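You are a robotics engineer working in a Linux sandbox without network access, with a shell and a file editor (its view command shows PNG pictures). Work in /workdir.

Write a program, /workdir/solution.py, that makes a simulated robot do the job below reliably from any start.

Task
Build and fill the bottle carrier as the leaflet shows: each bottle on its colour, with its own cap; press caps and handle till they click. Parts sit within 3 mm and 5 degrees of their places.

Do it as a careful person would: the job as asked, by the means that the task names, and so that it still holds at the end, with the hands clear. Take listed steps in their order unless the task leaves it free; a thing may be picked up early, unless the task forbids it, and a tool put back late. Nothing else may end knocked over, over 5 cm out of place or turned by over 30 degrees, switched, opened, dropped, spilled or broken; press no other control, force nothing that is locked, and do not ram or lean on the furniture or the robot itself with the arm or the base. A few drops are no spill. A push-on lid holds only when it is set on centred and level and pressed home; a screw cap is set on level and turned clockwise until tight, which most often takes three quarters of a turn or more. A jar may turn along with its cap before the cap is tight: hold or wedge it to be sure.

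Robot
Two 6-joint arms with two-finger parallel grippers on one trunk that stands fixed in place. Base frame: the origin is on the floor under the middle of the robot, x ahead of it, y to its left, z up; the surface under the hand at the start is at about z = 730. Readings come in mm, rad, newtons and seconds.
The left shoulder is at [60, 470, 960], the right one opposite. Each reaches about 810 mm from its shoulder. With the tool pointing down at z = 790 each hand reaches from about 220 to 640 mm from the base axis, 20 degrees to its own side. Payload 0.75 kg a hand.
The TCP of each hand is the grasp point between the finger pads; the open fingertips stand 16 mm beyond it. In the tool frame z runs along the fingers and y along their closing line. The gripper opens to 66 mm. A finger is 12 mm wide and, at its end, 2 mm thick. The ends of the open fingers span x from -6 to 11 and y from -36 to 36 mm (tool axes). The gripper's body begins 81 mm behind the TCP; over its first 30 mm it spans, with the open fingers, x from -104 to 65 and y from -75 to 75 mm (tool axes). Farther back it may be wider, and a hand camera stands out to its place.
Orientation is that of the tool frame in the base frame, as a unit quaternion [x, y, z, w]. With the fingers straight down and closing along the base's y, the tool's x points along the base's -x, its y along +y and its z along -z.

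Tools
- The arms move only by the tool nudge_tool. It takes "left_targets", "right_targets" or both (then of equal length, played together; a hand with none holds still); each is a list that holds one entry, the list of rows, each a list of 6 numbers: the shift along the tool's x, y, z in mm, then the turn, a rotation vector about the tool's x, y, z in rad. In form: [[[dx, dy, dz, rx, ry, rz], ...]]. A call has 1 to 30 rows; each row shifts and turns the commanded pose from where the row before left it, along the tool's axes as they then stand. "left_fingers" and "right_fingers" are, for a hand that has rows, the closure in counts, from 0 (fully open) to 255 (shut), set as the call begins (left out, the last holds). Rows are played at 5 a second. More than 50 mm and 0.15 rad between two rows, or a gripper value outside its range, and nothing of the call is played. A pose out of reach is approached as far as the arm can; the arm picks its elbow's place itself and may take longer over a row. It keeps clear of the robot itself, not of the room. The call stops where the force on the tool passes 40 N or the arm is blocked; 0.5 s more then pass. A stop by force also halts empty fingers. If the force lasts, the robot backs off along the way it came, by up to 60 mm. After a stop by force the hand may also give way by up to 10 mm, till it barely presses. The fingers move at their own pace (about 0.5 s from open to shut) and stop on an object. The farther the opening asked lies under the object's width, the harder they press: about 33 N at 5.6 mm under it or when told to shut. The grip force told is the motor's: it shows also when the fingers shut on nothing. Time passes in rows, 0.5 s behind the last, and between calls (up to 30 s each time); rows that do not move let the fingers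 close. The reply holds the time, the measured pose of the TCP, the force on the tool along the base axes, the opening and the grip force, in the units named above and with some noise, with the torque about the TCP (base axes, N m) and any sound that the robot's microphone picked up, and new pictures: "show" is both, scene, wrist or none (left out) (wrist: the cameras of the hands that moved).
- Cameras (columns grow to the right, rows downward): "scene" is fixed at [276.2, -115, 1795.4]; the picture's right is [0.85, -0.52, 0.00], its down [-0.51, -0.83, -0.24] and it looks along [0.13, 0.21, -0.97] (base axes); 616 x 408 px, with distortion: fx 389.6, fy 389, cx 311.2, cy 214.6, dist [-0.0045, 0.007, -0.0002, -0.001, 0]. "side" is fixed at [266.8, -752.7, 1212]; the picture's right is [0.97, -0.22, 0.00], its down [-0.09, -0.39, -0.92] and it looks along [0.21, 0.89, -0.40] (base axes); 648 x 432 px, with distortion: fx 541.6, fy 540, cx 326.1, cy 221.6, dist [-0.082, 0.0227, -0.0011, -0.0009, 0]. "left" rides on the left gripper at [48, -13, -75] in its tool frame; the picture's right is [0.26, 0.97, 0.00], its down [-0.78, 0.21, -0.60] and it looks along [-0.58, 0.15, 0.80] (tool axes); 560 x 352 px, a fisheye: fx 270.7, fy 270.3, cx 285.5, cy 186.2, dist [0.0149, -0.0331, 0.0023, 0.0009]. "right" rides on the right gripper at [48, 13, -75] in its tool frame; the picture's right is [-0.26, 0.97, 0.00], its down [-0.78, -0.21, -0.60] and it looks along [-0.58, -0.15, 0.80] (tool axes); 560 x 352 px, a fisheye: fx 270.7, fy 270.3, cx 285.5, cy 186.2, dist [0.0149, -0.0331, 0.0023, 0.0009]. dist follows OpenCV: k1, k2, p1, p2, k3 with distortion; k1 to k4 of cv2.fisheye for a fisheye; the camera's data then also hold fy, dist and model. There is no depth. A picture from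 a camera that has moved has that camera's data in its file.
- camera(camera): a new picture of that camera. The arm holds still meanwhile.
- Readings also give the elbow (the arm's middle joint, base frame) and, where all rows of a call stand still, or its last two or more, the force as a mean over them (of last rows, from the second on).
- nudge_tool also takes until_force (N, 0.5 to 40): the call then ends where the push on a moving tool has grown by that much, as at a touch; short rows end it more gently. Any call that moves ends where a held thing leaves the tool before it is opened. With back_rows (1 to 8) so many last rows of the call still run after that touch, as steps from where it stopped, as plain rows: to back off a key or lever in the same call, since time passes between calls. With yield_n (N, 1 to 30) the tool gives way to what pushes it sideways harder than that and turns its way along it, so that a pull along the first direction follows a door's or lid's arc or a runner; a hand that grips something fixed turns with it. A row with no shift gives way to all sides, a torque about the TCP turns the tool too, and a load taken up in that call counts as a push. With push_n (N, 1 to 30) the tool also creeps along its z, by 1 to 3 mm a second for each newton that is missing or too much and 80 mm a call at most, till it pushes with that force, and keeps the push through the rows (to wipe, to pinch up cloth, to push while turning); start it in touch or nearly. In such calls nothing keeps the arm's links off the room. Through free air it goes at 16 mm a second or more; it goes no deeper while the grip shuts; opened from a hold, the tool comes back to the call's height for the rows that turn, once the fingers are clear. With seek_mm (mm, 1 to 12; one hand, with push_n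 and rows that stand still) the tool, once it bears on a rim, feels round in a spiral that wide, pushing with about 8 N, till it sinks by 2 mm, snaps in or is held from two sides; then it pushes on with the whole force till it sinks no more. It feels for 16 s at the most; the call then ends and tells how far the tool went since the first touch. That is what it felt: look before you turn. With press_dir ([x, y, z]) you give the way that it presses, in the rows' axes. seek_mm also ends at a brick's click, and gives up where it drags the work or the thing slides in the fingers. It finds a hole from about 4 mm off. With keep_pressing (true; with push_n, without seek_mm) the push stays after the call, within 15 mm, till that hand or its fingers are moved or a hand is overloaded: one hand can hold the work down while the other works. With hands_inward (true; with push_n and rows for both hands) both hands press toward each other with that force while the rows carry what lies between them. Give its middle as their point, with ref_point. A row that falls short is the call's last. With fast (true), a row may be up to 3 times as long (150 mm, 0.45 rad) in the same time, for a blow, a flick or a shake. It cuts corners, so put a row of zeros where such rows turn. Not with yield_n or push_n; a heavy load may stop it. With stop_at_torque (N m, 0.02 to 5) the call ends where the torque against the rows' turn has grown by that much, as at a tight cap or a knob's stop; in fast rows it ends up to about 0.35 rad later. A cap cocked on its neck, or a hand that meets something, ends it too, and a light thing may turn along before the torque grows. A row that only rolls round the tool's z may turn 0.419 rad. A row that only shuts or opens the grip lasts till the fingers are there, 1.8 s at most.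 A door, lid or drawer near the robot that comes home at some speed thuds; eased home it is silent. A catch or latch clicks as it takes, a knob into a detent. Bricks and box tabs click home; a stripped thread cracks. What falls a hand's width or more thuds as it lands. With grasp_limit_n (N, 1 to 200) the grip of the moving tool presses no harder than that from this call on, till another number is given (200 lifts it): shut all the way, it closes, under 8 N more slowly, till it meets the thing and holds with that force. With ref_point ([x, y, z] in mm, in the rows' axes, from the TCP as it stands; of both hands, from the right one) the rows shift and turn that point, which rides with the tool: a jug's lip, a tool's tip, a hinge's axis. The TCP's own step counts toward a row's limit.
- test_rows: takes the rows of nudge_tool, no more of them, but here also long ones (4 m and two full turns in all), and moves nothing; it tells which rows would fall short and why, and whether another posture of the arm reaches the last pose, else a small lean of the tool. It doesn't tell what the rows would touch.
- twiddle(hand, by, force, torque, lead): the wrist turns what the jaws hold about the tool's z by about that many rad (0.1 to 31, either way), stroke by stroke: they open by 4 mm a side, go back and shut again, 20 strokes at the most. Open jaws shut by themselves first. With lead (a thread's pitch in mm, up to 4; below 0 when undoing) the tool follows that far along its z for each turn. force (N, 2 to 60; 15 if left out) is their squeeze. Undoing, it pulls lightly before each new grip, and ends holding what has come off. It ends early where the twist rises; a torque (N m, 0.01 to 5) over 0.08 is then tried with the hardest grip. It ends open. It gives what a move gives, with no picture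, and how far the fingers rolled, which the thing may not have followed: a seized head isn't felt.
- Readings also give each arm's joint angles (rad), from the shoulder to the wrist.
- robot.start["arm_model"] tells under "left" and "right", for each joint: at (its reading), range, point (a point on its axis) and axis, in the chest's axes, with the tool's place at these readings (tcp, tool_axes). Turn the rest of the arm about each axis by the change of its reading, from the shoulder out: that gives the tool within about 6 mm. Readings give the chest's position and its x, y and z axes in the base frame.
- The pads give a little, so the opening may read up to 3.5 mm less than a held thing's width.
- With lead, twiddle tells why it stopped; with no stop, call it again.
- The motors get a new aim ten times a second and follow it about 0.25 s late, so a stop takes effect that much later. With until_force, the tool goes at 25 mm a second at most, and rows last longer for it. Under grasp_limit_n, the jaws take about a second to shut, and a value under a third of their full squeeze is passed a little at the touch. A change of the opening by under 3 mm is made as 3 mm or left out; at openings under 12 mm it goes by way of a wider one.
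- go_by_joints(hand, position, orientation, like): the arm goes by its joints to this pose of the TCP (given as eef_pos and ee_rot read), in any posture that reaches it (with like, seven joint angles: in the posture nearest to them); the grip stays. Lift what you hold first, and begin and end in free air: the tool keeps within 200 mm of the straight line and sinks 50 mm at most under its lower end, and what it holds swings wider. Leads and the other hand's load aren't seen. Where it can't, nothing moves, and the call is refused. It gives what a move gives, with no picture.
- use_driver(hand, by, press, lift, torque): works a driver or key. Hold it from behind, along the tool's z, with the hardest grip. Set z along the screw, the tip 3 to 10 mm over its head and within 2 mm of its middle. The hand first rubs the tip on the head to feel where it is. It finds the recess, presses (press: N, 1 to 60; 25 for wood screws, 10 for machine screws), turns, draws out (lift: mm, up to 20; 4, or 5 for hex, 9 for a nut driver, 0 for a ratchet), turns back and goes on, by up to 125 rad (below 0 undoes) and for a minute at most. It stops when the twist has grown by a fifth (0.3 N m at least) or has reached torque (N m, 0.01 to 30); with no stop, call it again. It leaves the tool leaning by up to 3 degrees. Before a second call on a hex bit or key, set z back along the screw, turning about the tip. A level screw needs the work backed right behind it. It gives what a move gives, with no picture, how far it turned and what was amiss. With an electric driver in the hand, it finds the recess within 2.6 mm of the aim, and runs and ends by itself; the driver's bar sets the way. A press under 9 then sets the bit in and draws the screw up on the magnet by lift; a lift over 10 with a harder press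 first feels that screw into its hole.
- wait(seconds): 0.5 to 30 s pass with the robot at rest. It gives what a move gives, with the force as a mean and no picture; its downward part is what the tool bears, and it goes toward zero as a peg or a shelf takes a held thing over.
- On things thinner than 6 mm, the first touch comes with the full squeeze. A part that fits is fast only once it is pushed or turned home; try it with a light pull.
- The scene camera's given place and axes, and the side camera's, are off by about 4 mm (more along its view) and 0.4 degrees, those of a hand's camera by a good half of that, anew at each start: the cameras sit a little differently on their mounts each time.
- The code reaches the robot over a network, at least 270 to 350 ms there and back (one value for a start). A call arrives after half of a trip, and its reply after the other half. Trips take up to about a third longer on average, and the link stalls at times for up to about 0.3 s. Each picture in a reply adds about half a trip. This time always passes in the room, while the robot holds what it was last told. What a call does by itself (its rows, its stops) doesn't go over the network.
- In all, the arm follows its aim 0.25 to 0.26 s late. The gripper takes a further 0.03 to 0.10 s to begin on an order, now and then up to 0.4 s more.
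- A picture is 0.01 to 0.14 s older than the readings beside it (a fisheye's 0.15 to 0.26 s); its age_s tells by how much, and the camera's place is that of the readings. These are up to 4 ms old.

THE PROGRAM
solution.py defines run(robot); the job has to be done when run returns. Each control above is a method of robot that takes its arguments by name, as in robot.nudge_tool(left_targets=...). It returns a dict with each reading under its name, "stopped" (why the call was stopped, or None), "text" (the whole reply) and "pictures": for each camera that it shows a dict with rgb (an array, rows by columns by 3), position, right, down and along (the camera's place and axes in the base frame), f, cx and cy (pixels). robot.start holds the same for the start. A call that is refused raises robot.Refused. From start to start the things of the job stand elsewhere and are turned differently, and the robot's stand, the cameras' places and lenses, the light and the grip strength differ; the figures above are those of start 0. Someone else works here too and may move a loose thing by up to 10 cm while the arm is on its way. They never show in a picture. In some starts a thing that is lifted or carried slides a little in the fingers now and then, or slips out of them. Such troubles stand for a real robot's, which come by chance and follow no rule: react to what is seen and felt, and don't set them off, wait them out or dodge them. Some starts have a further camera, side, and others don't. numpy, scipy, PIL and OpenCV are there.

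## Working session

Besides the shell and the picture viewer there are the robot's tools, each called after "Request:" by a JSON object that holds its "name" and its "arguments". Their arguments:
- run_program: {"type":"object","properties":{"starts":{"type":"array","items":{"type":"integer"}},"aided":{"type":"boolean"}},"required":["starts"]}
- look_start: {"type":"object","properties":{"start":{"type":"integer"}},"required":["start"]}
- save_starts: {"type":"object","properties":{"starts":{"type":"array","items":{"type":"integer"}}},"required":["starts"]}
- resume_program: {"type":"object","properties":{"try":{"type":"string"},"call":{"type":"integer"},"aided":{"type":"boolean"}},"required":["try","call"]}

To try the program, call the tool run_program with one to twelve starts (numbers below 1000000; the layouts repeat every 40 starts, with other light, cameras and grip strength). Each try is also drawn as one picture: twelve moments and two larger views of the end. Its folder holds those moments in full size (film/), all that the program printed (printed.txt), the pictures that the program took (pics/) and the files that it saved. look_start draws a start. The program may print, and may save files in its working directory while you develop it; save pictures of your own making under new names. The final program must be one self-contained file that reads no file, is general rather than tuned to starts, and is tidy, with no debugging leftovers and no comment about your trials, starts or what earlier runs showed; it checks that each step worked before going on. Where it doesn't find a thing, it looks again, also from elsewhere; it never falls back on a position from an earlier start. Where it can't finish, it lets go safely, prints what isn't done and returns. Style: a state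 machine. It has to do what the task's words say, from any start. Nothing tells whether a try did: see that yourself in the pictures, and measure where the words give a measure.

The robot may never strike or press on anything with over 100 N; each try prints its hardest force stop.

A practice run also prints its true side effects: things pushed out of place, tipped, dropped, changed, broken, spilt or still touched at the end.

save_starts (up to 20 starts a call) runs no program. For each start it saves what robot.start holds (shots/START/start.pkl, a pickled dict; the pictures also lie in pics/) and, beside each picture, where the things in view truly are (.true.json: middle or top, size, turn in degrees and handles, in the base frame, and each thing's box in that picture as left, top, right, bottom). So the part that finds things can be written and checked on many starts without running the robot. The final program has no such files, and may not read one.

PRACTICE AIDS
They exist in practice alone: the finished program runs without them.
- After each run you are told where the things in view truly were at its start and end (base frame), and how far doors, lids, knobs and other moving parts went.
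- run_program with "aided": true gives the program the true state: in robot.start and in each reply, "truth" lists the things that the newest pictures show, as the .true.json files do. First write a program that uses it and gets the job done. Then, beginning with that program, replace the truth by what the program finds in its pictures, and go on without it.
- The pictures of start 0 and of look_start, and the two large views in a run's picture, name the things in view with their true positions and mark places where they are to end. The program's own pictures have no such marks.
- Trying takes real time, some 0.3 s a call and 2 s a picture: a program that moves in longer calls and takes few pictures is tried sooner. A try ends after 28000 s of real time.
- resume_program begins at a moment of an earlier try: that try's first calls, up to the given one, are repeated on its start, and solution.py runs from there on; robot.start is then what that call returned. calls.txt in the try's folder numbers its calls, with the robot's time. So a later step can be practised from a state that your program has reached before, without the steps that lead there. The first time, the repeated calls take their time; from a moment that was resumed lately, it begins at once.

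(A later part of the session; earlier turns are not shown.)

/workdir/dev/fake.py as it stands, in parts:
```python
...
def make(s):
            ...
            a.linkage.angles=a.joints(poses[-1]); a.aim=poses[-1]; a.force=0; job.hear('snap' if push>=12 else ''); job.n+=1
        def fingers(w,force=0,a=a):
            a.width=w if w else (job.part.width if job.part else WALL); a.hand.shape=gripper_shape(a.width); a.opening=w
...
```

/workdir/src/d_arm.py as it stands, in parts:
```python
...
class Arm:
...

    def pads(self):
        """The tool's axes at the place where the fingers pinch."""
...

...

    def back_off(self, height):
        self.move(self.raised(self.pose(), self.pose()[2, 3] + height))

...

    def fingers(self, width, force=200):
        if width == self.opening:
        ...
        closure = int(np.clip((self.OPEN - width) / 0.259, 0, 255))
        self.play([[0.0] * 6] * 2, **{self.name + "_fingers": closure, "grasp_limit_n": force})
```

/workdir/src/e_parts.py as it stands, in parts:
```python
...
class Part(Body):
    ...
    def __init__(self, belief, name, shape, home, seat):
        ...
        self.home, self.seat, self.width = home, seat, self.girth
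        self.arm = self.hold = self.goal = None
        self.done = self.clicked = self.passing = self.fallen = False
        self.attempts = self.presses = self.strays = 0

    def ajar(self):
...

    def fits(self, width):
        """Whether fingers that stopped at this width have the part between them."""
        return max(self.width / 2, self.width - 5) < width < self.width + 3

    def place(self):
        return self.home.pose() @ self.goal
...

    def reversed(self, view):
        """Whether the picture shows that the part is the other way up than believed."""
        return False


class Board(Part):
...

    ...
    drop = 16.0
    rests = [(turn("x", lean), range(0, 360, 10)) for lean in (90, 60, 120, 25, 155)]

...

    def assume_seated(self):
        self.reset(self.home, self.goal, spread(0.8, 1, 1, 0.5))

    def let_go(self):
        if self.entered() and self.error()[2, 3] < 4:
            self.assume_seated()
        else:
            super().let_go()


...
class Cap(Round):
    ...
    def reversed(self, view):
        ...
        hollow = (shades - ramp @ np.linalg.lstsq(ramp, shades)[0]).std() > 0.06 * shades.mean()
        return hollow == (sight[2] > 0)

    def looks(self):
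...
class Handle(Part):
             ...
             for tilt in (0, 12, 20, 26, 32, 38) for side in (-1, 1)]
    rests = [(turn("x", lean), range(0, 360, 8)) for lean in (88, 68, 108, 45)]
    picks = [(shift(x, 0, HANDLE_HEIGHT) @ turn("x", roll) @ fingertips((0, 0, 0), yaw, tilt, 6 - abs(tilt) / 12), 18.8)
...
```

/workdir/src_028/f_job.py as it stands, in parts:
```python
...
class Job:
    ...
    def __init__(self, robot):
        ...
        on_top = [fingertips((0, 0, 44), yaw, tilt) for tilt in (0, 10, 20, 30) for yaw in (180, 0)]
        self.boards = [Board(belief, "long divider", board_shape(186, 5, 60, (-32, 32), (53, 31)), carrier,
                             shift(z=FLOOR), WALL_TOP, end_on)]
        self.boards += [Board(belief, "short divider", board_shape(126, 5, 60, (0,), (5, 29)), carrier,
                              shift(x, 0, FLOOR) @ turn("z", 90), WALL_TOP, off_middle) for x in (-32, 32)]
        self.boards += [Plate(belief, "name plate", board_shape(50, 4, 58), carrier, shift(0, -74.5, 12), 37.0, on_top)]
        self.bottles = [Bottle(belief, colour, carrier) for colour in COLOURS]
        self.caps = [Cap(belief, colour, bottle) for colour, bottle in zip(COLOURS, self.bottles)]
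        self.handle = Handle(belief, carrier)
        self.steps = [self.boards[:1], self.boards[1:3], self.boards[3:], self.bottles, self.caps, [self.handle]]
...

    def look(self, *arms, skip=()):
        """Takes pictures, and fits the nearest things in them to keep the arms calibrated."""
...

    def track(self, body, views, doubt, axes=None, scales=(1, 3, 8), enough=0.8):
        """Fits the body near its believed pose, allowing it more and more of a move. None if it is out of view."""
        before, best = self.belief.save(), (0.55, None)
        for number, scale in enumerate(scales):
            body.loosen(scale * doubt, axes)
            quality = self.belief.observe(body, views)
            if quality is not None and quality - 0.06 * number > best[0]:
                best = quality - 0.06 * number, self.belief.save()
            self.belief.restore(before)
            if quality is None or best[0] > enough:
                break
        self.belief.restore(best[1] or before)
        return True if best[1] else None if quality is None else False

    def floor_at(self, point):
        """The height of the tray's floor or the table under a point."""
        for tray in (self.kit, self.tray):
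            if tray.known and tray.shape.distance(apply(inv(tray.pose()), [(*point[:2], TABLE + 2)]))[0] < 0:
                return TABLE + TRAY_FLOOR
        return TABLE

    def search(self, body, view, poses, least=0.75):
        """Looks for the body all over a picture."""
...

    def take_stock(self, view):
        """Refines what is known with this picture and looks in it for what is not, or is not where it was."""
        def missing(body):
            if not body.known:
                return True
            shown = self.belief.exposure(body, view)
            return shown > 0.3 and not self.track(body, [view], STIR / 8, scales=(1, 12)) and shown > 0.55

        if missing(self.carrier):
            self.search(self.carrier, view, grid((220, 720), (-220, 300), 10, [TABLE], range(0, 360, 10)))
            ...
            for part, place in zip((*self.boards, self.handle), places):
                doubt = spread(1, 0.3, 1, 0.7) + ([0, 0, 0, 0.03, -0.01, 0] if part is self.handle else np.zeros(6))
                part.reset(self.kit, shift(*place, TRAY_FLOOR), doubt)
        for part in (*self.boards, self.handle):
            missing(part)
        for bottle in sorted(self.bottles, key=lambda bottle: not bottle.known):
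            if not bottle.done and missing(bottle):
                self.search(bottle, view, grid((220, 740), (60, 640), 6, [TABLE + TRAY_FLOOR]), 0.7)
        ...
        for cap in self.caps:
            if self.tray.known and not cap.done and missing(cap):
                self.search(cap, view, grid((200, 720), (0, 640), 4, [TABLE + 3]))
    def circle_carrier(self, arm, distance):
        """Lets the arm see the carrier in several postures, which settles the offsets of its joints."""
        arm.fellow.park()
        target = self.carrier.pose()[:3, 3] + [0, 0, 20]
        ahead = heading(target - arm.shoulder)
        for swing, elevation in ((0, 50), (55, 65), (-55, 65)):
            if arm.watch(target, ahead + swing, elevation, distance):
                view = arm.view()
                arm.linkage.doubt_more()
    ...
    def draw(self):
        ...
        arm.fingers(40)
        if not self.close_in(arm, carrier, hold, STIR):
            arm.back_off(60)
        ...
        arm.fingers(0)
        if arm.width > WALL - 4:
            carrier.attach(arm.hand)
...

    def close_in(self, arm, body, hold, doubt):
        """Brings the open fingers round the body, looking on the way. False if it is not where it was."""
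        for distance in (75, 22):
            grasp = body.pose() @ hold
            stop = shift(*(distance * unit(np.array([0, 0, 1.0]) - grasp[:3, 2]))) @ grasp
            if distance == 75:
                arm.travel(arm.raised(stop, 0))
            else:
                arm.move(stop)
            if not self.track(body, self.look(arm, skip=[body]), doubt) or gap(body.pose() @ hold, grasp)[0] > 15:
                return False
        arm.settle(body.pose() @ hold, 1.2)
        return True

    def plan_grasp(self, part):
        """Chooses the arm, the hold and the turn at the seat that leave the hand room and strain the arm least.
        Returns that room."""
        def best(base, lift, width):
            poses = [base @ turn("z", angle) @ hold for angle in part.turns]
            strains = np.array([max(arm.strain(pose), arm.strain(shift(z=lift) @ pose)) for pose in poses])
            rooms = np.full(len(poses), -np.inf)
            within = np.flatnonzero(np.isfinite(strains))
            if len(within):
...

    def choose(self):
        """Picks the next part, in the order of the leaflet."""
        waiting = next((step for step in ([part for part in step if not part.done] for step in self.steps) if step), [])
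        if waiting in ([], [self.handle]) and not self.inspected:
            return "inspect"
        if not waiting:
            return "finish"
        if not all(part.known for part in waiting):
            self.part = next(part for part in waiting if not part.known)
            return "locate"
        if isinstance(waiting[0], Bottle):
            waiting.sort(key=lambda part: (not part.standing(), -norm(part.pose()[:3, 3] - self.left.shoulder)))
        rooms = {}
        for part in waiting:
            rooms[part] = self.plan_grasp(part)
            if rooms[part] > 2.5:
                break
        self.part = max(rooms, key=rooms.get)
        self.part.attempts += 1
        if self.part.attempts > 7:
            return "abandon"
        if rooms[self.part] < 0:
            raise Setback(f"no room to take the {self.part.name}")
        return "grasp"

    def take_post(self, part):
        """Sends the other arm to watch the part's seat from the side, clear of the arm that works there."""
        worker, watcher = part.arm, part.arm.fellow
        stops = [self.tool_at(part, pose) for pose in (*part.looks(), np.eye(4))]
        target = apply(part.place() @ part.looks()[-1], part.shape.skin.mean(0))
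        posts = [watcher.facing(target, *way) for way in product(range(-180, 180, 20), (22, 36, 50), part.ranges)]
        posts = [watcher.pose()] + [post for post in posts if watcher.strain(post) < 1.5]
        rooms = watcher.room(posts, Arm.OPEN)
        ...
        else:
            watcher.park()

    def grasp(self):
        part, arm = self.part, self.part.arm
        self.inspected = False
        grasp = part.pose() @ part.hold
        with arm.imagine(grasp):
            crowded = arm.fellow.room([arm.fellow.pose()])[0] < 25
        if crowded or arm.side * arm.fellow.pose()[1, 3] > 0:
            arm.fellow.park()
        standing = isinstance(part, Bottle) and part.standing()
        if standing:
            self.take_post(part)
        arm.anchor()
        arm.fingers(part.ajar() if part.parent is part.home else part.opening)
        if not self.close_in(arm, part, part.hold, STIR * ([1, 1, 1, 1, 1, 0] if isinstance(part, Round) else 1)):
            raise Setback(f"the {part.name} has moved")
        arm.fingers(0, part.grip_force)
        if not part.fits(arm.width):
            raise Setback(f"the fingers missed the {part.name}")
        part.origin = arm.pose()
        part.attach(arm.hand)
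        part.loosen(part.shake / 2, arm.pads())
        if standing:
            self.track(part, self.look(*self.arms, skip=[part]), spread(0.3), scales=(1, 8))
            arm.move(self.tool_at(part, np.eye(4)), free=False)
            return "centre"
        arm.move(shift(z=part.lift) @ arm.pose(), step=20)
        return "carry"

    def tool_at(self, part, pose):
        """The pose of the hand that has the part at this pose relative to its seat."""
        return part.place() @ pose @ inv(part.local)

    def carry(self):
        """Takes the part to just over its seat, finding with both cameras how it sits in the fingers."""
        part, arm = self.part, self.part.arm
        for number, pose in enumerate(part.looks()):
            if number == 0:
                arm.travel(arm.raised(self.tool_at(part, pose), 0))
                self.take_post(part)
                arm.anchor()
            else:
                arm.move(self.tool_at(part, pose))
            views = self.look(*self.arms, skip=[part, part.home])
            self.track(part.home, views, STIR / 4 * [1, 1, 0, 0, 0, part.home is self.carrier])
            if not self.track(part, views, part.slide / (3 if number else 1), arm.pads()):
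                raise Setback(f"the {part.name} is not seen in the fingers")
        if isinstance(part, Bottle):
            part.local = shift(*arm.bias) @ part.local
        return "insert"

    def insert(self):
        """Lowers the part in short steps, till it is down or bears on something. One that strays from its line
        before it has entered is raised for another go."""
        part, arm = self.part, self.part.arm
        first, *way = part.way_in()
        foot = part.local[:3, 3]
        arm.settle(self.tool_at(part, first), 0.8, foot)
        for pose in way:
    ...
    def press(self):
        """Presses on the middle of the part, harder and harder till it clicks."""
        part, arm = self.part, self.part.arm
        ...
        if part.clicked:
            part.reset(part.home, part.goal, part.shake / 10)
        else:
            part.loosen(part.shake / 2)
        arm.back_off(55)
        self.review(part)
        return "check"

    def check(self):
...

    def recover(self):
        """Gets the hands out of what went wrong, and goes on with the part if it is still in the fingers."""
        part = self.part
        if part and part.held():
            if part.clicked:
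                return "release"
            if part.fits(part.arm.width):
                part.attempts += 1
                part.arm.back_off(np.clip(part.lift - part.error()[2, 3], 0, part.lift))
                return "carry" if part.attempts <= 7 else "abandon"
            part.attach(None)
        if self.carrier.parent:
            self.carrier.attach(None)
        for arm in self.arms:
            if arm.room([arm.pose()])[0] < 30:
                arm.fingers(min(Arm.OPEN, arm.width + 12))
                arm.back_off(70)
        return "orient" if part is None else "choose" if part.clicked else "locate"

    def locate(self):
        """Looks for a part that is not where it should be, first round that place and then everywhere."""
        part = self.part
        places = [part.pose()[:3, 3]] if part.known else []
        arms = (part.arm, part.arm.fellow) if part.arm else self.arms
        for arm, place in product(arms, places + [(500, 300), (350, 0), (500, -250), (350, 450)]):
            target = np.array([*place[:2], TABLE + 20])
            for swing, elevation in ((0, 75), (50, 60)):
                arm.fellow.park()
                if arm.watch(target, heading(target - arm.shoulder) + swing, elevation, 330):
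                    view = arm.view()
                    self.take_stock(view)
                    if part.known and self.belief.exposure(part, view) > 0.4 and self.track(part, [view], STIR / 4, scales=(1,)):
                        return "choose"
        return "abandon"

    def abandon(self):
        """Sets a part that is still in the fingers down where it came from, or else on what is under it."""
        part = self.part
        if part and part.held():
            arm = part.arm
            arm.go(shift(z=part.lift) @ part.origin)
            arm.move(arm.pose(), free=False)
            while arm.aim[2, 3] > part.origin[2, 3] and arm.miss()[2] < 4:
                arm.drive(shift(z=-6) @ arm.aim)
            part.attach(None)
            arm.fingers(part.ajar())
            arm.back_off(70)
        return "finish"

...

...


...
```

```bash
cd /workdir/dev; cat > e1.py <<'EOF'
from ed import *
sub('d_arm.py',[('''    def pads(self):''','''    def grips(self, width):
        """Whether the shut fingers have something of this width between them."""
        return max(width / 2, width - 5) < self.width < width + 3

    def cramped(self):
        return self.room([self.pose()])[0] < 25

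    def pads(self):'''),
('''    def back_off(self, height):''','''    def claim(self, poses):
        """Sends the other arm away if it is near to where this one is going to be."""
        for pose in poses:
            with self.imagine(pose):
                crowded = self.fellow.cramped()
            if crowded:
                self.fellow.park()
                return

    def back_off(self, height):'''),
('''    def fingers(self, width, force=200):''','''    def fingers(self, width):'''),
('''"grasp_limit_n": force}''','''"grasp_limit_n": 200}'''),
])
sub('e_parts.py',[
('''        self.arm = self.hold = self.goal = None
        self.done = self.clicked = self.passing = self.fallen = False
        self.attempts = self.presses = self.strays = 0
''','''        self.arm = self.hold = self.goal = self.lay = None
        self.done = self.given_up = self.clicked = self.passing = self.fallen = False
        self.attempts = self.mishaps = self.presses = self.strays = 0
'''),
('''    def fits(self, width):
        """Whether fingers that stopped at this width have the part between them."""
        return max(self.width / 2, self.width - 5) < width < self.width + 3

''',''),
('''    def reversed(self, view):
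        """Whether the picture shows that the part is the other way up than believed."""
''','''    def mistaken(self, view):
        """Whether the picture shows the part the other way up than believed, which is then put right."""
'''),
('''    def reversed(self, view):
        """Both''','''    def mistaken(self, view):
        """Both'''),
('''        return hollow == (sight[2] > 0)
''','''        if hollow != (sight[2] > 0):
            return False
        self.reset(self.parent, self.local @ shift(z=CAP_TOP) @ turn("x", 180), self.shake)
        return True
'''),
('for lean in (90, 60, 120, 25, 155)]','for lean in (90, 60, 120, 25, 155, 0)]'),
('for lean in (88, 68, 108, 45)]','for lean in (88, 68, 108, 45, 0)]'),
('''    def assume_seated(self):
        self.reset(self.home, self.goal, spread(0.8, 1, 1, 0.5))

''',''),
('''            self.assume_seated()
''','''            self.reset(self.home, self.goal, spread(0.8, 1, 1, 0.5))
'''),
])
F='f_job.py'
sub(F,[('''        self.boards = [Board(belief, "long divider", board_shape(186, 5, 60, (-32, 32), (53, 31)), carrier,
                             shift(z=FLOOR), WALL_TOP, end_on)]
        self.boards += [Board(belief, "short divider", board_shape(126, 5, 60, (0,), (5, 29)), carrier,
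                              shift(x, 0, FLOOR) @ turn("z", 90), WALL_TOP, off_middle) for x in (-32, 32)]
        self.boards += [Plate(belief, "name plate", board_shape(50, 4, 58), carrier, shift(0, -74.5, 12), 37.0, on_top)]
''','''        self.boards = [Board(belief, "long divider", board_shape(186, 5, 60, (-32, 32), (53, 31)), carrier,
                             shift(z=FLOOR), WALL_TOP, end_on, [(x, 30, 0, 60) for x in (0, -12, 12)])]
        self.boards += [Board(belief, "short divider", board_shape(126, 5, 60, (0,), (5, 29)), carrier,
                              shift(x, 0, FLOOR) @ turn("z", 90), WALL_TOP, off_middle,
                              [(-24, 30, 0, 60), (24, 30, 0, 60)]) for x in (-32, 32)]
        self.boards += [Plate(belief, "name plate", plate_shape(), carrier, shift(0, -74.5, 12), 37.0, on_top,
                              [(0, 17, 90, 50)])]
'''),
('''                doubt = spread(1, 0.3, 1, 0.7) + ([0, 0, 0, 0.03, -0.01, 0] if part is self.handle else np.zeros(6))
                part.reset(self.kit, shift(*place, TRAY_FLOOR), doubt)
''','''                part.reset(self.kit, shift(*place, TRAY_FLOOR), spread(1, 0.3, 0.4 if part is self.handle else 1, 0.7))
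            self.handle.loosen(np.radians([0, 0, 0, 2.7, 0, 0]), self.handle.pose())
'''),
('''        def missing(body):
            if not body.known:
                return True
            shown = self.belief.exposure(body, view)
            return shown > 0.3 and not self.track(body, [view], STIR / 8, scales=(1, 12)) and shown > 0.55

        if missing(self.carrier):''','''        if self.missing(self.carrier, view):'''),
('''            missing(part)
''','''            self.missing(part, view)
'''),
('and missing(bottle):','and self.missing(bottle, view):'),
('and missing(cap):','and self.missing(cap, view):'),
('''    def take_stock(self, view):''','''    def missing(self, body, view):
        """Fits the body to the picture, and tells whether it is unknown or plainly not where it was."""
        if not body.known:
            return True
        shown = self.belief.exposure(body, view)
        return shown > 0.3 and not self.track(body, [view], STIR / 8, scales=(1, 12)) and shown > 0.55

    def take_stock(self, view):'''),
('(22, 36, 50), part.ranges)]','(22, 36, 50), (190, 250, 310))]'),
('''        else:
            watcher.park()

    def grasp''','''        elif not watcher.park() and rooms[0] < 10:
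            raise Setback(f"the {watcher.name} arm cannot get out of the way")

    def grasp'''),
])
method(F,'track','''
    def track(self, body, views, doubt, axes=None, scales=(1, 3, 8), enough=0.8):
        """Fits the body near its believed pose, allowing it more and more of a move. Returns how well it fits: 0 if it
        is not there, None if it is out of view. A faint fit counts only if more leeway does not shift it."""
        before, merits, places, fits = self.belief.save(), [], [], []
        for number, scale in enumerate(scales):
            body.loosen(scale * doubt, axes)
            if (quality := self.belief.observe(body, views, 0)) is not None:
                merits.append(quality - 0.06 * number)
                places.append(body.middle())
                fits.append(self.belief.save())
            self.belief.restore(before)
            if quality is None or merits[-1] > enough:
                break
        if not fits:
            return None
        steady = len(fits) > 1 and norm(places[0] - places[-1]) < 1
        if max(merits) < (0.4 if steady else 0.55):
            return 0
        self.belief.restore(fits[np.argmax(merits)])
        return max(merits)
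''')
method(F,'search','''
    def best_of(self, body, view, poses, count, fit):
        """Tries the body at the likeliest of the poses and keeps the fit with the most merit, if any has some."""
        before, best = self.belief.save(), (0, None)
        body.local = None
        cleared = self.belief.save()
        for pose in self.belief.candidates(body, view, poses, count):
            if (merit := fit(pose)) > best[0]:
                best = merit, self.belief.save()
            self.belief.restore(cleared)
        self.belief.restore(best[1] or before)
        return best[1] is not None

    def overlap(self, part):
        """How deep the part would reach into other things than trays."""
        return -self.belief.clearance([(part.shape, np.eye(4))], [part.pose()],
                                      (*part.load(), self.kit, self.tray, self.room))[0]

    def search(self, body, view, poses, least=0.75):
        """Looks all over a picture for a body that stands upright."""
        def fit(pose):
            round_part = isinstance(body, Round)
            if round_part and self.tray.known:
                pose = upright(pose, self.floor_at(pose[:3, 3]))
            self.belief.discover(body, view, pose, spread(60, 0.3, 0.05, 0 if round_part else 20))
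            quality = self.belief.observe(body, [view], least) or 0
            shown = self.belief.exposure(body, view) > (0.55 if body is not self.carrier else 0.4)
            return quality if quality > least and shown and not (round_part and self.overlap(body) > 4) else 0

        return self.best_of(body, view, poses, 3, fit)

    def scatter(self, part, place, reach):
        """The poses in which the part may lie within reach of a place, on the table or on other things."""
        radius = part.shape.bounds()[1]
        cells = grid(*(place[:2, None] + [-reach, reach]), min(radius / 5, 10), TABLE + np.array([3, 28, 52, 68, 108]))
        above = self.belief.distance(cells[:, :3, 3] + [0, 0, 8], (*part.load(), *self.left.limbs, *self.right.limbs))
        lying = []
        for rest, yaws in part.rests:
            points = apply(rest, part.shape.skin)
            foot = *(points.min(0) + points.max(0))[:2] / 2, points[:, 2].min()
            lying += [turn("z", yaw) @ inv(shift(*foot)) @ rest for yaw in yaws]
        cells = cells[(above > -4) & (above < 16 + radius / 5), None]
        return (cells.astype(np.float32) @ np.array(lying, np.float32)).reshape(-1, 4, 4)

    def rummage(self, part, view, place, reach):
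        """Looks for a part that may lie in any way within reach of a place."""
        def fit(pose):
            self.belief.discover(part, view, screw(unscrew(pose)), spread(25, 8, 10, 15))
            self.belief.observe(part, [view])
            part.loosen(part.shake, shift(*part.middle()))
            quality = self.belief.observe(part, [view]) or 0
            if quality < 0.75 or self.overlap(part) > 8:
                return 0
            return len(Sighting(view, part).points) * (2 * quality - 1)

        found = self.best_of(part, view, self.scatter(part, np.asarray(place), reach), 8, fit)
        part.fallen |= found
        return found

    def examine(self, part):
        """Looks from near by at a part that was found from afar: first afresh, then from another side."""
        target, sides = part.middle(), 0
        for arm, swing in product(sorted(self.arms, key=lambda arm: -arm.side * target[1]), (0, 60, -60)):
            arm.fellow.park()
            if sides < 2 and arm.watch(target, heading(target - arm.shoulder) + swing, 65 - 15 * sides,
                                       160 + part.shape.bounds()[1]):
                view, = self.look(arm, skip=[part])
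                if not (self.track(part, [view], part.shake) if sides else self.rummage(part, view, target, 40)):
                    part.local = None
                    return False
                sides += 1
        return True
''')
sub(F,[('''            arm.fellow.park()
            if sides < 2 and arm.watch(target, heading(target - arm.shoulder) + swing, 65 - 15 * sides,
                                       160 + part.shape.bounds()[1]):
''','''            if sides < 2 and self.peer(arm, target, swing, 65 - 15 * sides, 160 + part.shape.bounds()[1]):
'''),
('''    def look(self, *arms, skip=()):''','''    def peer(self, arm, target, swing, elevation, distance):
        """Points the arm's camera at the target, so far round from the arm's own side, with the other arm away."""
        arm.fellow.park()
        return arm.watch(target, heading(target - arm.shoulder) + swing, elevation, distance)

    def look(self, *arms, skip=()):'''),
('''        arm.fellow.park()
        target = self.carrier.pose()[:3, 3] + [0, 0, 20]
        ahead = heading(target - arm.shoulder)
        for swing, elevation in ((0, 50), (55, 65), (-55, 65)):
            if arm.watch(target, ahead + swing, elevation, distance):
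''','''        target = self.carrier.pose()[:3, 3] + [0, 0, 20]
        for swing, elevation in ((0, 50), (55, 65), (-55, 65)):
            if self.peer(arm, target, swing, elevation, distance):
'''),
('''            target = self.carrier.pose()[:3, 3]
            arm.fellow.park()
            if arm.watch(target, heading(target - arm.shoulder), 62, 260):
''','''            if self.peer(arm, self.carrier.pose()[:3, 3], 0, 62, 260):
'''),
('''            arm.fellow.park()
            if arm.watch(target, heading(target - arm.shoulder), 60, 230):
''','''            if self.peer(arm, target, 0, 60, 230):
'''),
('''        if arm.width > WALL - 4:''','''        if arm.grips(WALL):'''),
])
method(F,'close_in','''
    def close_in(self, arm, body, hold, doubt):
        """Brings the open fingers round the body, looking on the way. False if it is not as it was believed to be."""
        aloft = body.parent is arm.fellow.hand
        for distance in (75, 22):
            grasp = body.pose() @ hold
            stop = shift(*(distance * unit([0, 0, not aloft] - grasp[:3, 2]))) @ grasp
            if distance == 75:
                arm.travel(arm.raised(stop, 0))
            else:
                arm.move(stop)
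            views = self.look(arm, skip=[body])
            if not self.track(body, views, doubt) or gap(body.pose() @ hold, grasp)[0] > 15:
                return False
            if distance == 75 and body is self.part and body.fallen and body.mistaken(*views):
                return False
        if aloft:
            arm.meet(body.pose() @ hold)
        else:
            arm.settle(body.pose() @ hold, 1.2)
        return True
''')
method(F,'plan_grasp','''
    def rate(self, arm, part, base, hold, lift, width):
        """For the part at a pose and a hand in a hold: the merit, the room and the best of the turns that look alike."""
        poses = [base @ turn("z", angle) @ hold for angle in part.turns]
        strains = np.array([max(arm.strain(pose), arm.strain(shift(z=lift) @ pose)) for pose in poses])
        rooms = np.full(len(poses), -np.inf)
        within = np.flatnonzero(np.isfinite(strains))
        if len(within):
            rooms[within] = arm.room([poses[i] for i in within], width, (*part.load(), *arm.fellow.limbs))
        merits = np.minimum(rooms, 0.2 * np.minimum(rooms, 8) + 2.4) - 1.5 * strains
        choice = np.argmax(merits)
        return merits[choice], rooms[choice], turn("z", part.turns[choice])

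    def rate_seat(self, arm, part, hold):
        return self.rate(arm, part, part.home.pose() @ part.seat, hold, part.entry, min(Arm.OPEN, part.girth + 12))

    def plan_grasp(self, part):
        """Chooses the arm, the hold and the turn at the seat that leave the hand room and strain the arm least.
        Returns that room."""
        found = -np.inf, -np.inf
        part.width, part.passing = part.girth, False
        for arm, (rank, hold) in product(self.arms, enumerate(part.holds)):
            here, room, spin = self.rate(arm, part, part.pose(), hold, part.lift, part.opening())
            if here - 0.1 * rank > found[0]:
                there, space, respin = self.rate_seat(arm, part, hold)
                if min(here, there) - 0.1 * rank > found[0]:
                    found = min(here, there) - 0.1 * rank, min(room, space)
                    part.arm, part.hold, part.goal = arm, spin @ hold, part.seat @ respin @ inv(spin)
        return found[1]

    def plan_pick(self, part):
        """Chooses the arm and the hold for picking up a part that lies so that it has to change hands."""
        found = -np.inf, -np.inf
        for arm, (rank, (hold, width)) in product(self.arms, enumerate(part.picks)):
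            merit, room, spin = self.rate(arm, part, part.pose(), hold, part.lift, min(Arm.OPEN, width + part.play))
            if merit - 0.01 * rank > found[0]:
                found = merit - 0.01 * rank, room
                part.arm, part.hold, part.width, part.passing = arm, spin @ hold, width, True
        return found[1]

    def plan_takeover(self, part):
        """The holds, each with its goal, in which the other hand has most room to take the part and to put it in."""
        giver, taker = part.arm, part.arm.fellow
        hand = [(gripper_shape(min(Arm.OPEN, part.girth + part.play)), np.eye(4))]
        others = [body for body in self.belief.solids() if body is not giver.hand]
        options = []
        for rank, hold in enumerate(part.holds):
            there, space, respin = self.rate_seat(taker, part, hold)
            for spin in (turn("z", angle) for angle in part.turns if space > 0):
                way = [part.pose() @ spin @ hold @ shift(z=-back) for back in (0, 25, 50, 75)]
                if (room := self.belief.clearance(hand, way, others).min()) > 2:
                    options.append((min(room, 10) / 2 + there - 0.1 * rank, spin @ hold, part.seat @ respin @ inv(spin)))
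        return sorted(options, key=lambda option: -option[0])[:16]

    def offer(self, part):
        """Holds the part out where the other arm reaches it with ease. Returns that arm's hold and goal."""
        giver, taker = part.arm, part.arm.fellow
        takeovers, options = self.plan_takeover(part), []
        for x, y, z, yaw, tilt, roll in self.belief.random.uniform((360, -90, 930, -20, 0, -180),
                                                                   (520, 90, 1200, 140, 105, 180), (1200, 6)):
            pose = pointing((x, y, z), -giver.side * yaw, tilt) @ turn("z", roll)
            if (strain := giver.strain(pose)) < 1.5:
                for merit, hold, goal in takeovers:
                    grasp = pose @ part.local @ hold
                    if (other := taker.strain(grasp)) < 1.5:
                        other = max(other, taker.strain(grasp @ shift(z=-75)))
                        options.append((merit - 2 * (strain + other), pose, hold, goal))
        for merit, pose, hold, goal in sorted(options, key=lambda option: -option[0])[:30]:
            with giver.imagine(pose):
                way = [part.pose() @ hold @ shift(z=-back) for back in (0, 75)]
                free = np.isfinite(merit) and taker.room(way, Arm.OPEN, (*part.load(), giver.hand)).min() > 30
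            if free and giver.go(pose):
                return hold, goal
        raise Setback(f"the {part.name} cannot change hands")
''')
method(F,'choose','''
    def choose(self):
        """Picks the next part, in the order of the leaflet."""
        steps = [[part for part in step if not (part.done or part.given_up)] for step in self.steps]
        waiting = next((step for step in steps if step), [])
        if waiting in ([], [self.handle]) and not self.inspected:
            return "inspect"
        if not waiting:
            return "finish"
        if not all(part.known for part in waiting):
            self.part = next(part for part in waiting if not part.known)
            return "locate"
        if isinstance(waiting[0], Bottle):
            waiting.sort(key=lambda part: (not part.standing(), -norm(part.pose()[:3, 3] - self.left.shoulder)))
        rooms = {}
        for part in sorted(waiting, key=lambda part: not part.fallen):
            rooms[part] = self.plan_grasp(part)
            if rooms[part] < 0 and part.fallen:
                rooms[part] = self.plan_pick(part)
            if rooms[part] > (0.5 if part.fallen else 2.5):
                break
        self.part = part = max(rooms, key=rooms.get)
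        part.attempts += 1
        if rooms[part] >= 0 and part.attempts <= 7:
            return "grasp"
        if isinstance(part, Bottle) and part.standing():
            part.given_up = True
            return "choose"
        if part.attempts > 7:
            return "abandon"
        raise Setback(f"no room to take the {part.name}")
''')
method(F,'grasp','''
    def grasp(self):
        part, arm = self.part, self.part.arm
        self.inspected = False
        if arm.side * arm.fellow.pose()[1, 3] > 0:
            arm.fellow.park()
        arm.claim([part.pose() @ part.hold])
        standing = isinstance(part, Bottle) and part.standing() and not part.passing
        if standing:
            self.take_post(part)
        arm.anchor()
        arm.fingers(part.opening())
        if not self.close_in(arm, part, part.hold, STIR):
            raise Setback(f"the {part.name} is not as it was seen")
        arm.fingers(0)
        if not arm.grips(part.width):
            raise Setback(f"the fingers missed the {part.name}")
        part.lay, part.mishaps = shift(*-part.pose()[:3, 3]) @ part.pose(), 0
        part.attach(arm.hand)
        part.loosen(part.shake / 2, arm.pads())
        if standing:
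            self.track(part, self.look(*self.arms, skip=[part]), spread(0.3), scales=(1, 8))
            arm.move(self.tool_at(part, np.eye(4)), free=False)
            return "centre"
        arm.move(shift(z=part.lift) @ arm.pose(), step=20)
        return "hand_over" if part.passing else "carry"

    def hand_over(self):
        """Passes the part to the other hand, which takes it the way it has to go in."""
        part, giver, taker = self.part, self.part.arm, self.part.arm.fellow
        if not self.track(part, self.look(giver, skip=[part]), part.slide, giver.pads()):
            raise Setback(f"the {part.name} is not seen in the fingers")
        taker.park()
        hold, goal = self.offer(part)
        self.track(part, self.look(giver, skip=[part]), part.slide / 2, giver.pads())
        giver.hand.loosen(spread(2.5, 2.5, 0.5, 0.5))
        taker.anchor()
        taker.fingers(min(Arm.OPEN, part.girth + part.play))
        if not self.close_in(taker, part, hold, part.shake / 2):
            raise Setback(f"the {part.name} is not as it was seen")
        taker.fingers(0)
        if not taker.grips(part.girth):
            raise Setback(f"the fingers missed the {part.name}")
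        giver.fingers(part.opening())
        part.arm, part.hold, part.goal, part.lay = taker, hold, goal, np.eye(4)
        part.width, part.passing = part.girth, False
        part.attach(taker.hand)
        part.loosen(part.shake / 2, taker.pads())
        giver.retreat(80)
        giver.park()
        return "carry"
''')
method(F,'carry','''
    def carry(self):
        """Takes the part to just over its seat, finding with both cameras how it sits in the fingers."""
        part, arm = self.part, self.part.arm
        arm.claim([self.tool_at(part, pose) for pose in (*part.looks(), np.eye(4))])
        for number, pose in enumerate(part.looks()):
            if number == 0:
                arm.travel(arm.raised(self.tool_at(part, pose), 0))
                self.take_post(part)
                arm.anchor()
            else:
                arm.move(self.tool_at(part, pose))
            views = self.look(*self.arms, skip=[part, part.home, self.carrier])
            if self.track(self.carrier, views, STIR / 4, enough=0.65) == 0:
                arm.back_off(60)
                self.find_carrier(arm.fellow)
                raise Setback("the carrier was not where it had been")
            if part.home is not self.carrier:
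                self.track(part.home, views, spread(0.5), scales=(1,) if number else (1, 3))
            if not self.track(part, views, part.slide / (3 if number else 1), arm.pads()):
                raise Setback(f"the {part.name} is not seen in the fingers")
        if isinstance(part, Bottle):
            part.local = shift(*arm.bias) @ part.local
        return "insert"
''')
sub(F,[('''            part.reset(part.home, part.goal, part.shake / 10)
        else:
            part.loosen(part.shake / 2)
''','''            part.reset(part.home, part.goal, part.shake / 10)
        elif part.clicks:
            part.loosen(part.shake / 2)
        else:
            part.local = shift(z=apply(arm.pose(), (2.5, 0, 16.9))[2] - top[2]) @ part.local
            part.let_go()
'''),
('''        """Presses on the middle of the part, harder and harder till it clicks."""''','''        """Presses on the middle of the part, harder and harder till it clicks. Of a part that has no click, the
        fingertips tell how far it has gone down."""'''),
])
method(F,'recover','''
    def recover(self):
        """Gets the hands out of what went wrong, and goes on with the part if it is still in the fingers."""
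        part = self.part
        if part and part.held():
            arm = part.arm
            if part.clicked:
                return "release"
            if part.passing and arm.fellow.cramped():
                arm.fellow.fingers(Arm.OPEN)
                arm.fellow.retreat(70)
            if arm.grips(part.width):
                part.mishaps += 1
                if not part.passing:
                    arm.back_off(np.clip(part.lift - part.error()[2, 3], 0, part.lift))
                return "put_down" if part.mishaps > 2 else "hand_over" if part.passing else "carry"
            part.parent, part.local, part.fallen = None, None, True
            arm.back_off(70)
        elif part and part.parent is part.home:
            part.fallen = True
        if self.carrier.parent:
            self.carrier.attach(None)
        for arm in self.arms:
            if arm.cramped():
                arm.fingers(min(Arm.OPEN, arm.width + 12))
                arm.back_off(70)
        return "orient" if part is None else "choose" if part.clicked else "locate"
''')
method(F,'locate','''
    def locate(self):
        """Looks for a part that is not where it should be, first round that place and then everywhere. One that has
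        fallen may have upset others."""
        part = self.part
        places = [part.middle()[:2]] if part.known else [part.arm.pose()[:2, 3]] if part.arm else []
        places += [(500, 300), (330, 0), (500, -250), (330, 450), (580, 0), (330, -400)]
        for place, (swing, elevation), other_side in product(places, ((0, 75), (50, 60)), (False, True)):
            target = np.array([*place, TABLE + 20])
            if self.peer(self.arms[(target[1] < 0) != other_side], target, swing, elevation, 330):
                view = self.arms[(target[1] < 0) != other_side].view()
                self.take_stock(view)
                shown = part.known and self.belief.exposure(part, view) > 0.4
                there = shown and (self.track(part, [view], STIR / 4, scales=(1,)) or 0) > 0.7 * part.fallen
                if there or self.rummage(part, view, target, 240):
                    for other in self.parts:
                        if part.fallen and other.known and not other.done and self.missing(other, view):
                            self.rummage(other, view, other.middle(), 140)
                    if there or self.examine(part):
                        return "choose"
        return "abandon"

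    def put_down(self):
        """Sets the part in the fingers down on a free spot of the table, lying as it did, to take it afresh."""
        part, arm = self.part, self.part.arm
        height = TABLE - apply(part.lay, part.shape.skin)[:, 2].min()
        spots = grid((260, 600), (-440, 450), 40, [height], range(0, 360, 30)) @ part.lay @ inv(part.local)
        spots = [spot for spot in spots if arm.strain(spot) < 1]
        if not spots:
            raise Setback(f"there is no place to put the {part.name} down")
        rooms = arm.room(shift(z=40) @ spots, None, arm.fellow.limbs)
        spot = spots[np.argmax(np.minimum(rooms, 40) - [arm.strain(spot) for spot in spots])]
        arm.travel(shift(z=40) @ spot)
        arm.settle(shift(z=5) @ spot, 3)
        arm.drive(shift(z=-1) @ spot, push=2)
        part.attach(None)
        part.loosen(part.shake)
        part.fallen = True
        arm.fingers(part.opening())
        arm.back_off(70)
        return "locate"
''')
method(F,'abandon','''
    def abandon(self):
        if self.part and self.part.held() and self.part.arm.grips(self.part.width):
            self.put_down()
        return "finish"
''')
sub(F,[('''        for place, (swing, elevation), other_side in product(places, ((0, 75), (50, 60)), (False, True)):
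            target = np.array([*place, TABLE + 20])
            if self.peer(self.arms[(target[1] < 0) != other_side], target, swing, elevation, 330):
                view = self.arms[(target[1] < 0) != other_side].view()
''','''        for place, side, (swing, elevation) in product(places, (1, -1), ((0, 75), (50, 60))):
            target, arm = np.array([*place, TABLE + 20]), self.left if side * place[1] >= 0 else self.right
            if self.peer(arm, target, swing, elevation, 330):
                view = arm.view()
'''),
('(330, 0), (500, -250), (330, 450), (580, 0)','(330, 20), (500, -250), (330, 450), (580, -20)'),
])
EOF
python e1.py && cd /workdir/dev && sed -i 's/def fingers(w,force=0,a=a):/def fingers(w,a=a):/' fake.py && OMP_NUM_THREADS=1 python fake.py "[7]"; ls ../shots
```

```text
The carrier is built and filled.
7 29s [306.  24. -90.] [306.  24. -90.] loR48/2 shR10/10 shR0/10 naR0/6 grL18/4 puL14/6 orL8/6 yeL14/6 reL0/7 blL0/7 reL0/6 orL0/6 yeL6/6 blL0/6 puL0/6 grL0/2 haR20/30 []
0
1
10
11
12
13
14
15
16
17
18
19
2
20
21
22
23
24
25
26
27
28
29
3
30
31
32
33
34
35
36
37
38
39
4
5
6
7
8
9
```

```bash
cd /workdir/dev; cat > t_fall.py <<'EOF'
"""kinematic test of picks and hand-overs"""
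from fake import *
s=int(sys.argv[1]); rng=np.random.default_rng(s)
job=make(s)
job.rummage=lambda *a:True
Cap.mistaken=lambda s,v:False
todo={'long divider':0,'short divider':0,'name plate':0,'bottle':1,'cap':None,'handle':0}
out=[]; t=time.time()
while job.state:
    st=job.state
    if st=='check': job.part.local=job.part.goal.copy()
    if st=='carry' and not job.part.fallen:
        p=job.part; key=next((k for k in todo if k in p.name))
        if key in('cap','bottle') and rng.random()<.5: pass
        else:
            if key=='cap': rest=[turn('x',180),turn('y',90)][rng.integers(2)]
            else: rest=p.rests[todo[key]][0]
            for _ in range(200):
                P=shift(rng.uniform(250,600),rng.uniform(-350,400))@turn('z',rng.uniform(0,360))@rest
                P=shift(z=TABLE-apply(P,p.shape.skin)[:,2].min())@P
                if job.belief.clearance([(p.shape,np.eye(4))],[P@shift(0,0,0)],(p,job.room,*job.left.limbs,*job.right.limbs))[0]>15 and apply(P,p.shape.skin)[:,0].min()>195: break
            p.parent=None; p.local=P; p.fallen=True; job.state='choose'; out.append(f'\n  drop {p.name} {p.middle().round()} sl{slant(P):.0f}')
            for a in job.arms:
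                def fingers(w,a=a):
                    a.width=w if w else (job.part.width if a is job.part.arm else job.part.girth); a.hand.shape=gripper_shape(a.width); a.opening=w
                a.fingers=fingers
            continue
    t0=time.time(); job.step()
    if st=='choose' and job.state=='grasp' and job.part.fallen: out.append(f"{job.part.arm.name[0].upper()} pass={job.part.passing} w{job.part.width:.0f} tilt{180-slant(job.part.pose()@job.part.hold):.0f} {time.time()-t0:.0f}s")
    if st=='hand_over': out.append(f'HO->{job.state} {job.part.middle().round()} {time.time()-t0:.0f}s')
print(s,f'{time.time()-t:.0f}s',' '.join(out),job.warn[:5])
EOF
export OMP_NUM_THREADS=1; (timeout 500 python -u t_fall.py 7 > /tmp/f7.txt 2>&1 &  timeout 500 python -u t_fall.py 3 > /tmp/f3.txt 2>&1; wait); cat /tmp/f7.txt /tmp/f3.txt
```

```text
choose: no room to take the handle
choose: no room to take the handle
choose: no room to take the handle
choose: no room to take the handle
choose: no room to take the handle
choose: no room to take the handle
not done: handle
7 42s 
  drop long divider [496.  93. 732.] sl90 L pass=True w60 tilt15 0s HO->carry [ 399.    3. 1109.] 0s 
  drop short divider [ 291. -334.  732.] sl90 R pass=True w60 tilt30 0s HO->carry [415.   6. 943.] 1s 
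  drop short divider [551.  42. 732.] sl90 L pass=True w60 tilt30 0s HO->carry [ 406.  -32. 1132.] 1s 
  drop name plate [507.  98. 732.] sl90 L pass=True w50 tilt15 0s HO->carry [440. -80. 939.] 1s 
  drop green bottle [505.  77. 754.] sl90 L pass=True w50 tilt21 1s HO->carry [ 404.   30. 1092.] 2s 
  drop purple bottle [580. -13. 754.] sl90 R pass=True w50 tilt33 0s HO->carry [ 398.   -8. 1061.] 2s 
  drop yellow bottle [272. 382. 754.] sl90 L pass=True w50 tilt15 1s HO->carry [ 432.    0. 1182.] 2s 
  drop blue bottle [ 265. -162.  754.] sl90 R pass=True w50 tilt0 1s HO->carry [ 354.  -42. 1123.] 2s 
  drop red cap [ 296. -219.  747.] sl90 R pass=True w35 tilt15 1s HO->carry [377. -35. 971.] 1s 
  drop orange cap [540.  62. 747.] sl90 L pass=True w35 tilt15 0s HO->carry [393.  -4. 966.] 1s 
  drop yellow cap [282. 391. 738.] sl180 L pass=True w35 tilt15 0s HO->carry [ 370.  -49. 1093.] 1s 
  drop purple cap [ 358. -123.  747.] sl90 R pass=True w35 tilt15 1s HO->carry [356. -12. 985.] 1s 
  drop handle [ 618. -105.  736.] sl88 [('carry', 'yellow bottle', 'right', [57.0, 16.0, 40.0, 0.0, 124.0, 12.0])]
choose: no room to take the short divider
choose: no room to take the short divider
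choose: no room to take the short divider
choose: no room to take the short divider
choose: no room to take the short divider
choose: no room to take the short divider
not done: short divider, name plate, red bottle, orange bottle, yellow bottle, green bottle, blue bottle, purple bottle, red cap, orange cap, yellow cap, green cap, blue cap, purple cap, handle
3 7s 
  drop long divider [567. 118. 732.] sl90 L pass=True w60 tilt30 0s HO->carry [ 434.   13. 1024.] 0s 
  drop short divider [463.  76. 732.] sl90 L pass=True w60 tilt15 0s HO->carry [ 457.   56. 1109.] 1s 
  drop short divider [617. 174. 732.] sl90 []
```

```bash
cd /workdir/dev; python - <<'EOF'
from ed import *
sub('f_job.py',[('''        for arm, (rank, (hold, width)) in product(self.arms, enumerate(part.picks)):
            merit, room, spin = self.rate(arm, part, part.pose(), hold, part.lift, min(Arm.OPEN, width + part.play))
            if merit - 0.01 * rank > found[0]:
                found = merit - 0.01 * rank, room
''','''        for arm, (hold, width) in product(self.arms, part.picks):
            merit, room, spin = self.rate(arm, part, part.pose(), hold, part.lift, min(Arm.OPEN, width + part.play))
            merit += slant(part.pose() @ spin @ hold) / 40
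            if room >= 0 and merit > found[0]:
                found = merit, room
''')])
open('ck.py','a').write('''
SKIP=('belief','robot','seat','holds','picks','rim','eye','limbs','span','scene','hear','shape','origin')
def renew(old):
    job=Job(old.robot); m={id(a):b for a,b in zip(old.belief.bodies,job.belief.bodies)}; m.update({id(a):b for a,b in zip(old.arms,job.arms)})
    job.belief.cov=old.belief.cov
    for a,b in [*zip(old.belief.bodies,job.belief.bodies),*zip(old.arms,job.arms),(old,job)]:
        for k,v in vars(a).items():
            if k in SKIP or (a is old and isinstance(v,list)) or (k=='opening' and not isinstance(b,Arm)): continue
            setattr(b,k,m.get(id(v),v))
    for a in job.arms: a.hand.shape=gripper_shape(round(a.width*2)/2)
    return job
''')
EOF
ls ../runs/028_start16/ck | sed -n '/^04[89]/p;/^05[0-3]/p' | tr '\n' ' '; grep -n "^== \(49\|50\|51\)" ../runs/028_start16/out.txt; ls ../runs/028_start16/ov | sed -n '/^049/p;/^05[0-3]/p' | tr '\n' ' '
```

```text
0483_insert.pkl 0492_release.pkl 0496_locate.pkl 0496_recover.pkl 0508_choose.pkl 0508_grasp.pkl 0512_locate.pkl 0512_recover.pkl 0515_choose.pkl 0515_grasp.pkl 0519_locate.pkl 0519_recover.pkl 0530_choose.pkl 0530_grasp.pkl 0534_locate.pkl 0534_recover.pkl 1057:== 492 release yellow cap t=938 real=1042 cpu=85
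1076:== 496 recover yellow cap t=942 real=1051 cpu=87
1077:== 496 locate yellow cap t=942 real=1051 cpu=87
1113:== 508 choose yellow cap t=976 real=1078 cpu=89
1114:== 508 grasp yellow cap t=976 real=1079 cpu=90
1125:== 512 recover yellow cap t=984 real=1084 cpu=90
1126:== 512 locate yellow cap t=984 real=1084 cpu=90
1137:== 515 choose yellow cap t=989 real=1090 cpu=91
1138:== 515 grasp yellow cap t=989 real=1091 cpu=92
1149:== 519 recover yellow cap t=996 real=1096 cpu=93
1150:== 519 locate yellow cap t=996 real=1096 cpu=93
0495l.jpg 0496r.jpg 0500l.jpg 0502l.jpg 0504l.jpg 0506l.jpg 0508l.jpg 0512l.jpg 0515l.jpg 0519l.jpg 0522l.jpg 0524l.jpg 0526l.jpg 0528l.jpg 0530l.jpg 0534l.jpg 0537l.jpg 0539l.jpg 
```

```bash
cd /workdir/dev; cat > t_rum.py <<'EOF'
from ck import *
import time
run='../runs/028_start16'; C=calls(run); ims=[]
_o=Belief.observe
for n in (500,502,504):
    j=renew(ckload(run+'/ck/0496_locate.pkl')); p=j.part; place=p.middle()
    v=pic_view(j,C,n); j.take_stock(v); print(n,'after stock',desc(p.pose()),p.parent and p.parent.name, j.track(p,[v],STIR/4,scales=(1,)))
    def ob(s,b,vs,least=.45):
        q=_o(s,b,vs,least)
        if b is p: print('    ',desc(b.pose()),q and round(q,2),round(j.overlap(p),1))
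        return q
    Belief.observe=ob
    t=time.time(); r=j.rummage(p,v,place,240); Belief.observe=_o
    print(r,f'{time.time()-t:.1f}s',desc(p.pose()),[x['centre'] for x in C[n][2]['truth'] if 'yellow juice cap' in x['name']])
    im=draw(v,[p,j.carrier],1.5); cv2.imwrite(f'/tmp/r{n}.png',im)
EOF
OMP_NUM_THREADS=1 python -u t_rum.py; python mont.py /tmp/m.png 2 0.8 /tmp/r500.png /tmp/r502.png /tmp/r504.png
```

```text
500 after stock [284.6  80.4 841.5 -47.8   0.6] yellow bottle 0
     [276.3 103.5 864.1 134.7  39.6] 0.54 -19.6
     [276.5 103.3 866.  134.5  42.2] 0.54 -20.2
     [273.5 106.1 853.3   0.4   9.3] 0.6 -7.4
     [273.4 106.1 854.6   0.5  11. ] 0.48 -7.8
     [268.8 108.2 823.2  -0.1  33.4] 0.76 9.5
     [268.8 108.2 823.5  -0.1  33.6] 0.73 9.4
     [274.6 110.4 863.7 -89.3  34.6] 0.6 -10.8
     [274.4 109.8 865.9 -89.5  33.6] 0.51 -11.7
     [281.8 101.4 816.8 180.   34. ] 0.79 17.9
     [ 281.9  101.4  819.5 -179.9   36.1] 0.71 16.2
     [255.3  96.  847.6   4.7  88.9] 0.51 2.1
     [255.3  96.7 845.9   5.3  88.8] 0.51 2.2
     [291.4  97.7 861.3 160.   78.7] 0.5 -1.8
     [291.6  98.4 861.  159.9  79.1] 0.5 -1.5
     [283.3  97.7 801.8 123.2  83.6] 0.55 11.9
     [282.7  95.9 802.3 123.5  80.9] 0.47 13.1
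False 5.1s [284.6  80.4 841.5 -47.8   0.6] []
502 after stock [284.7  80.2 841.4 -47.8   0.7] yellow bottle 0
     [256.6  94.  846.4 180.   30. ] 0.44 -9.4
     [256.6  94.  846.4 180.   30. ] 0.41 -9.4
     [267.8  94.4 802.6 179.7  28. ] 0.55 18.4
     [268.1  94.3 802.6 179.8  28.4] 0.62 18.6
     [248.   98.9 840.6  -0.6   9.3] 0.48 -8.9
     [248.   98.9 840.6  -0.6   9.3] 0.45 -8.9
     [259.8  95.4 812.4  -0.    5.3] 0.61 13.0
     [259.3  95.4 813.2  -0.1   6.4] 0.62 12.8
     [249.   93.4 864.8 180.  125. ] 0.68 -17.5
     [247.8  91.8 868.9 179.4 126.7] 0.51 -20.6
     [225.5  98.6 834.7 -12.3  82.8] 0.52 -17.7
     [224.2  98.3 837.6 -12.6  82.3] 0.59 -18.5
     [259.  103.6 808.6 -90.6  37.5] 0.6 12.8
     [260.  102.5 811.7 -90.4  35.6] 0.47 14.0
     [272.5  94.4 806.3   3.5  93.1] 0.53 13.7
     [272.5  94.5 806.5   4.2  92.3] 0.56 13.5
False 4.7s [284.7  80.2 841.4 -47.8   0.7] []
504 after stock [284.9  80.4 841.4 -47.9   0.7] yellow bottle None
False 1.7s [284.9  80.4 841.4 -47.9   0.7] []
```

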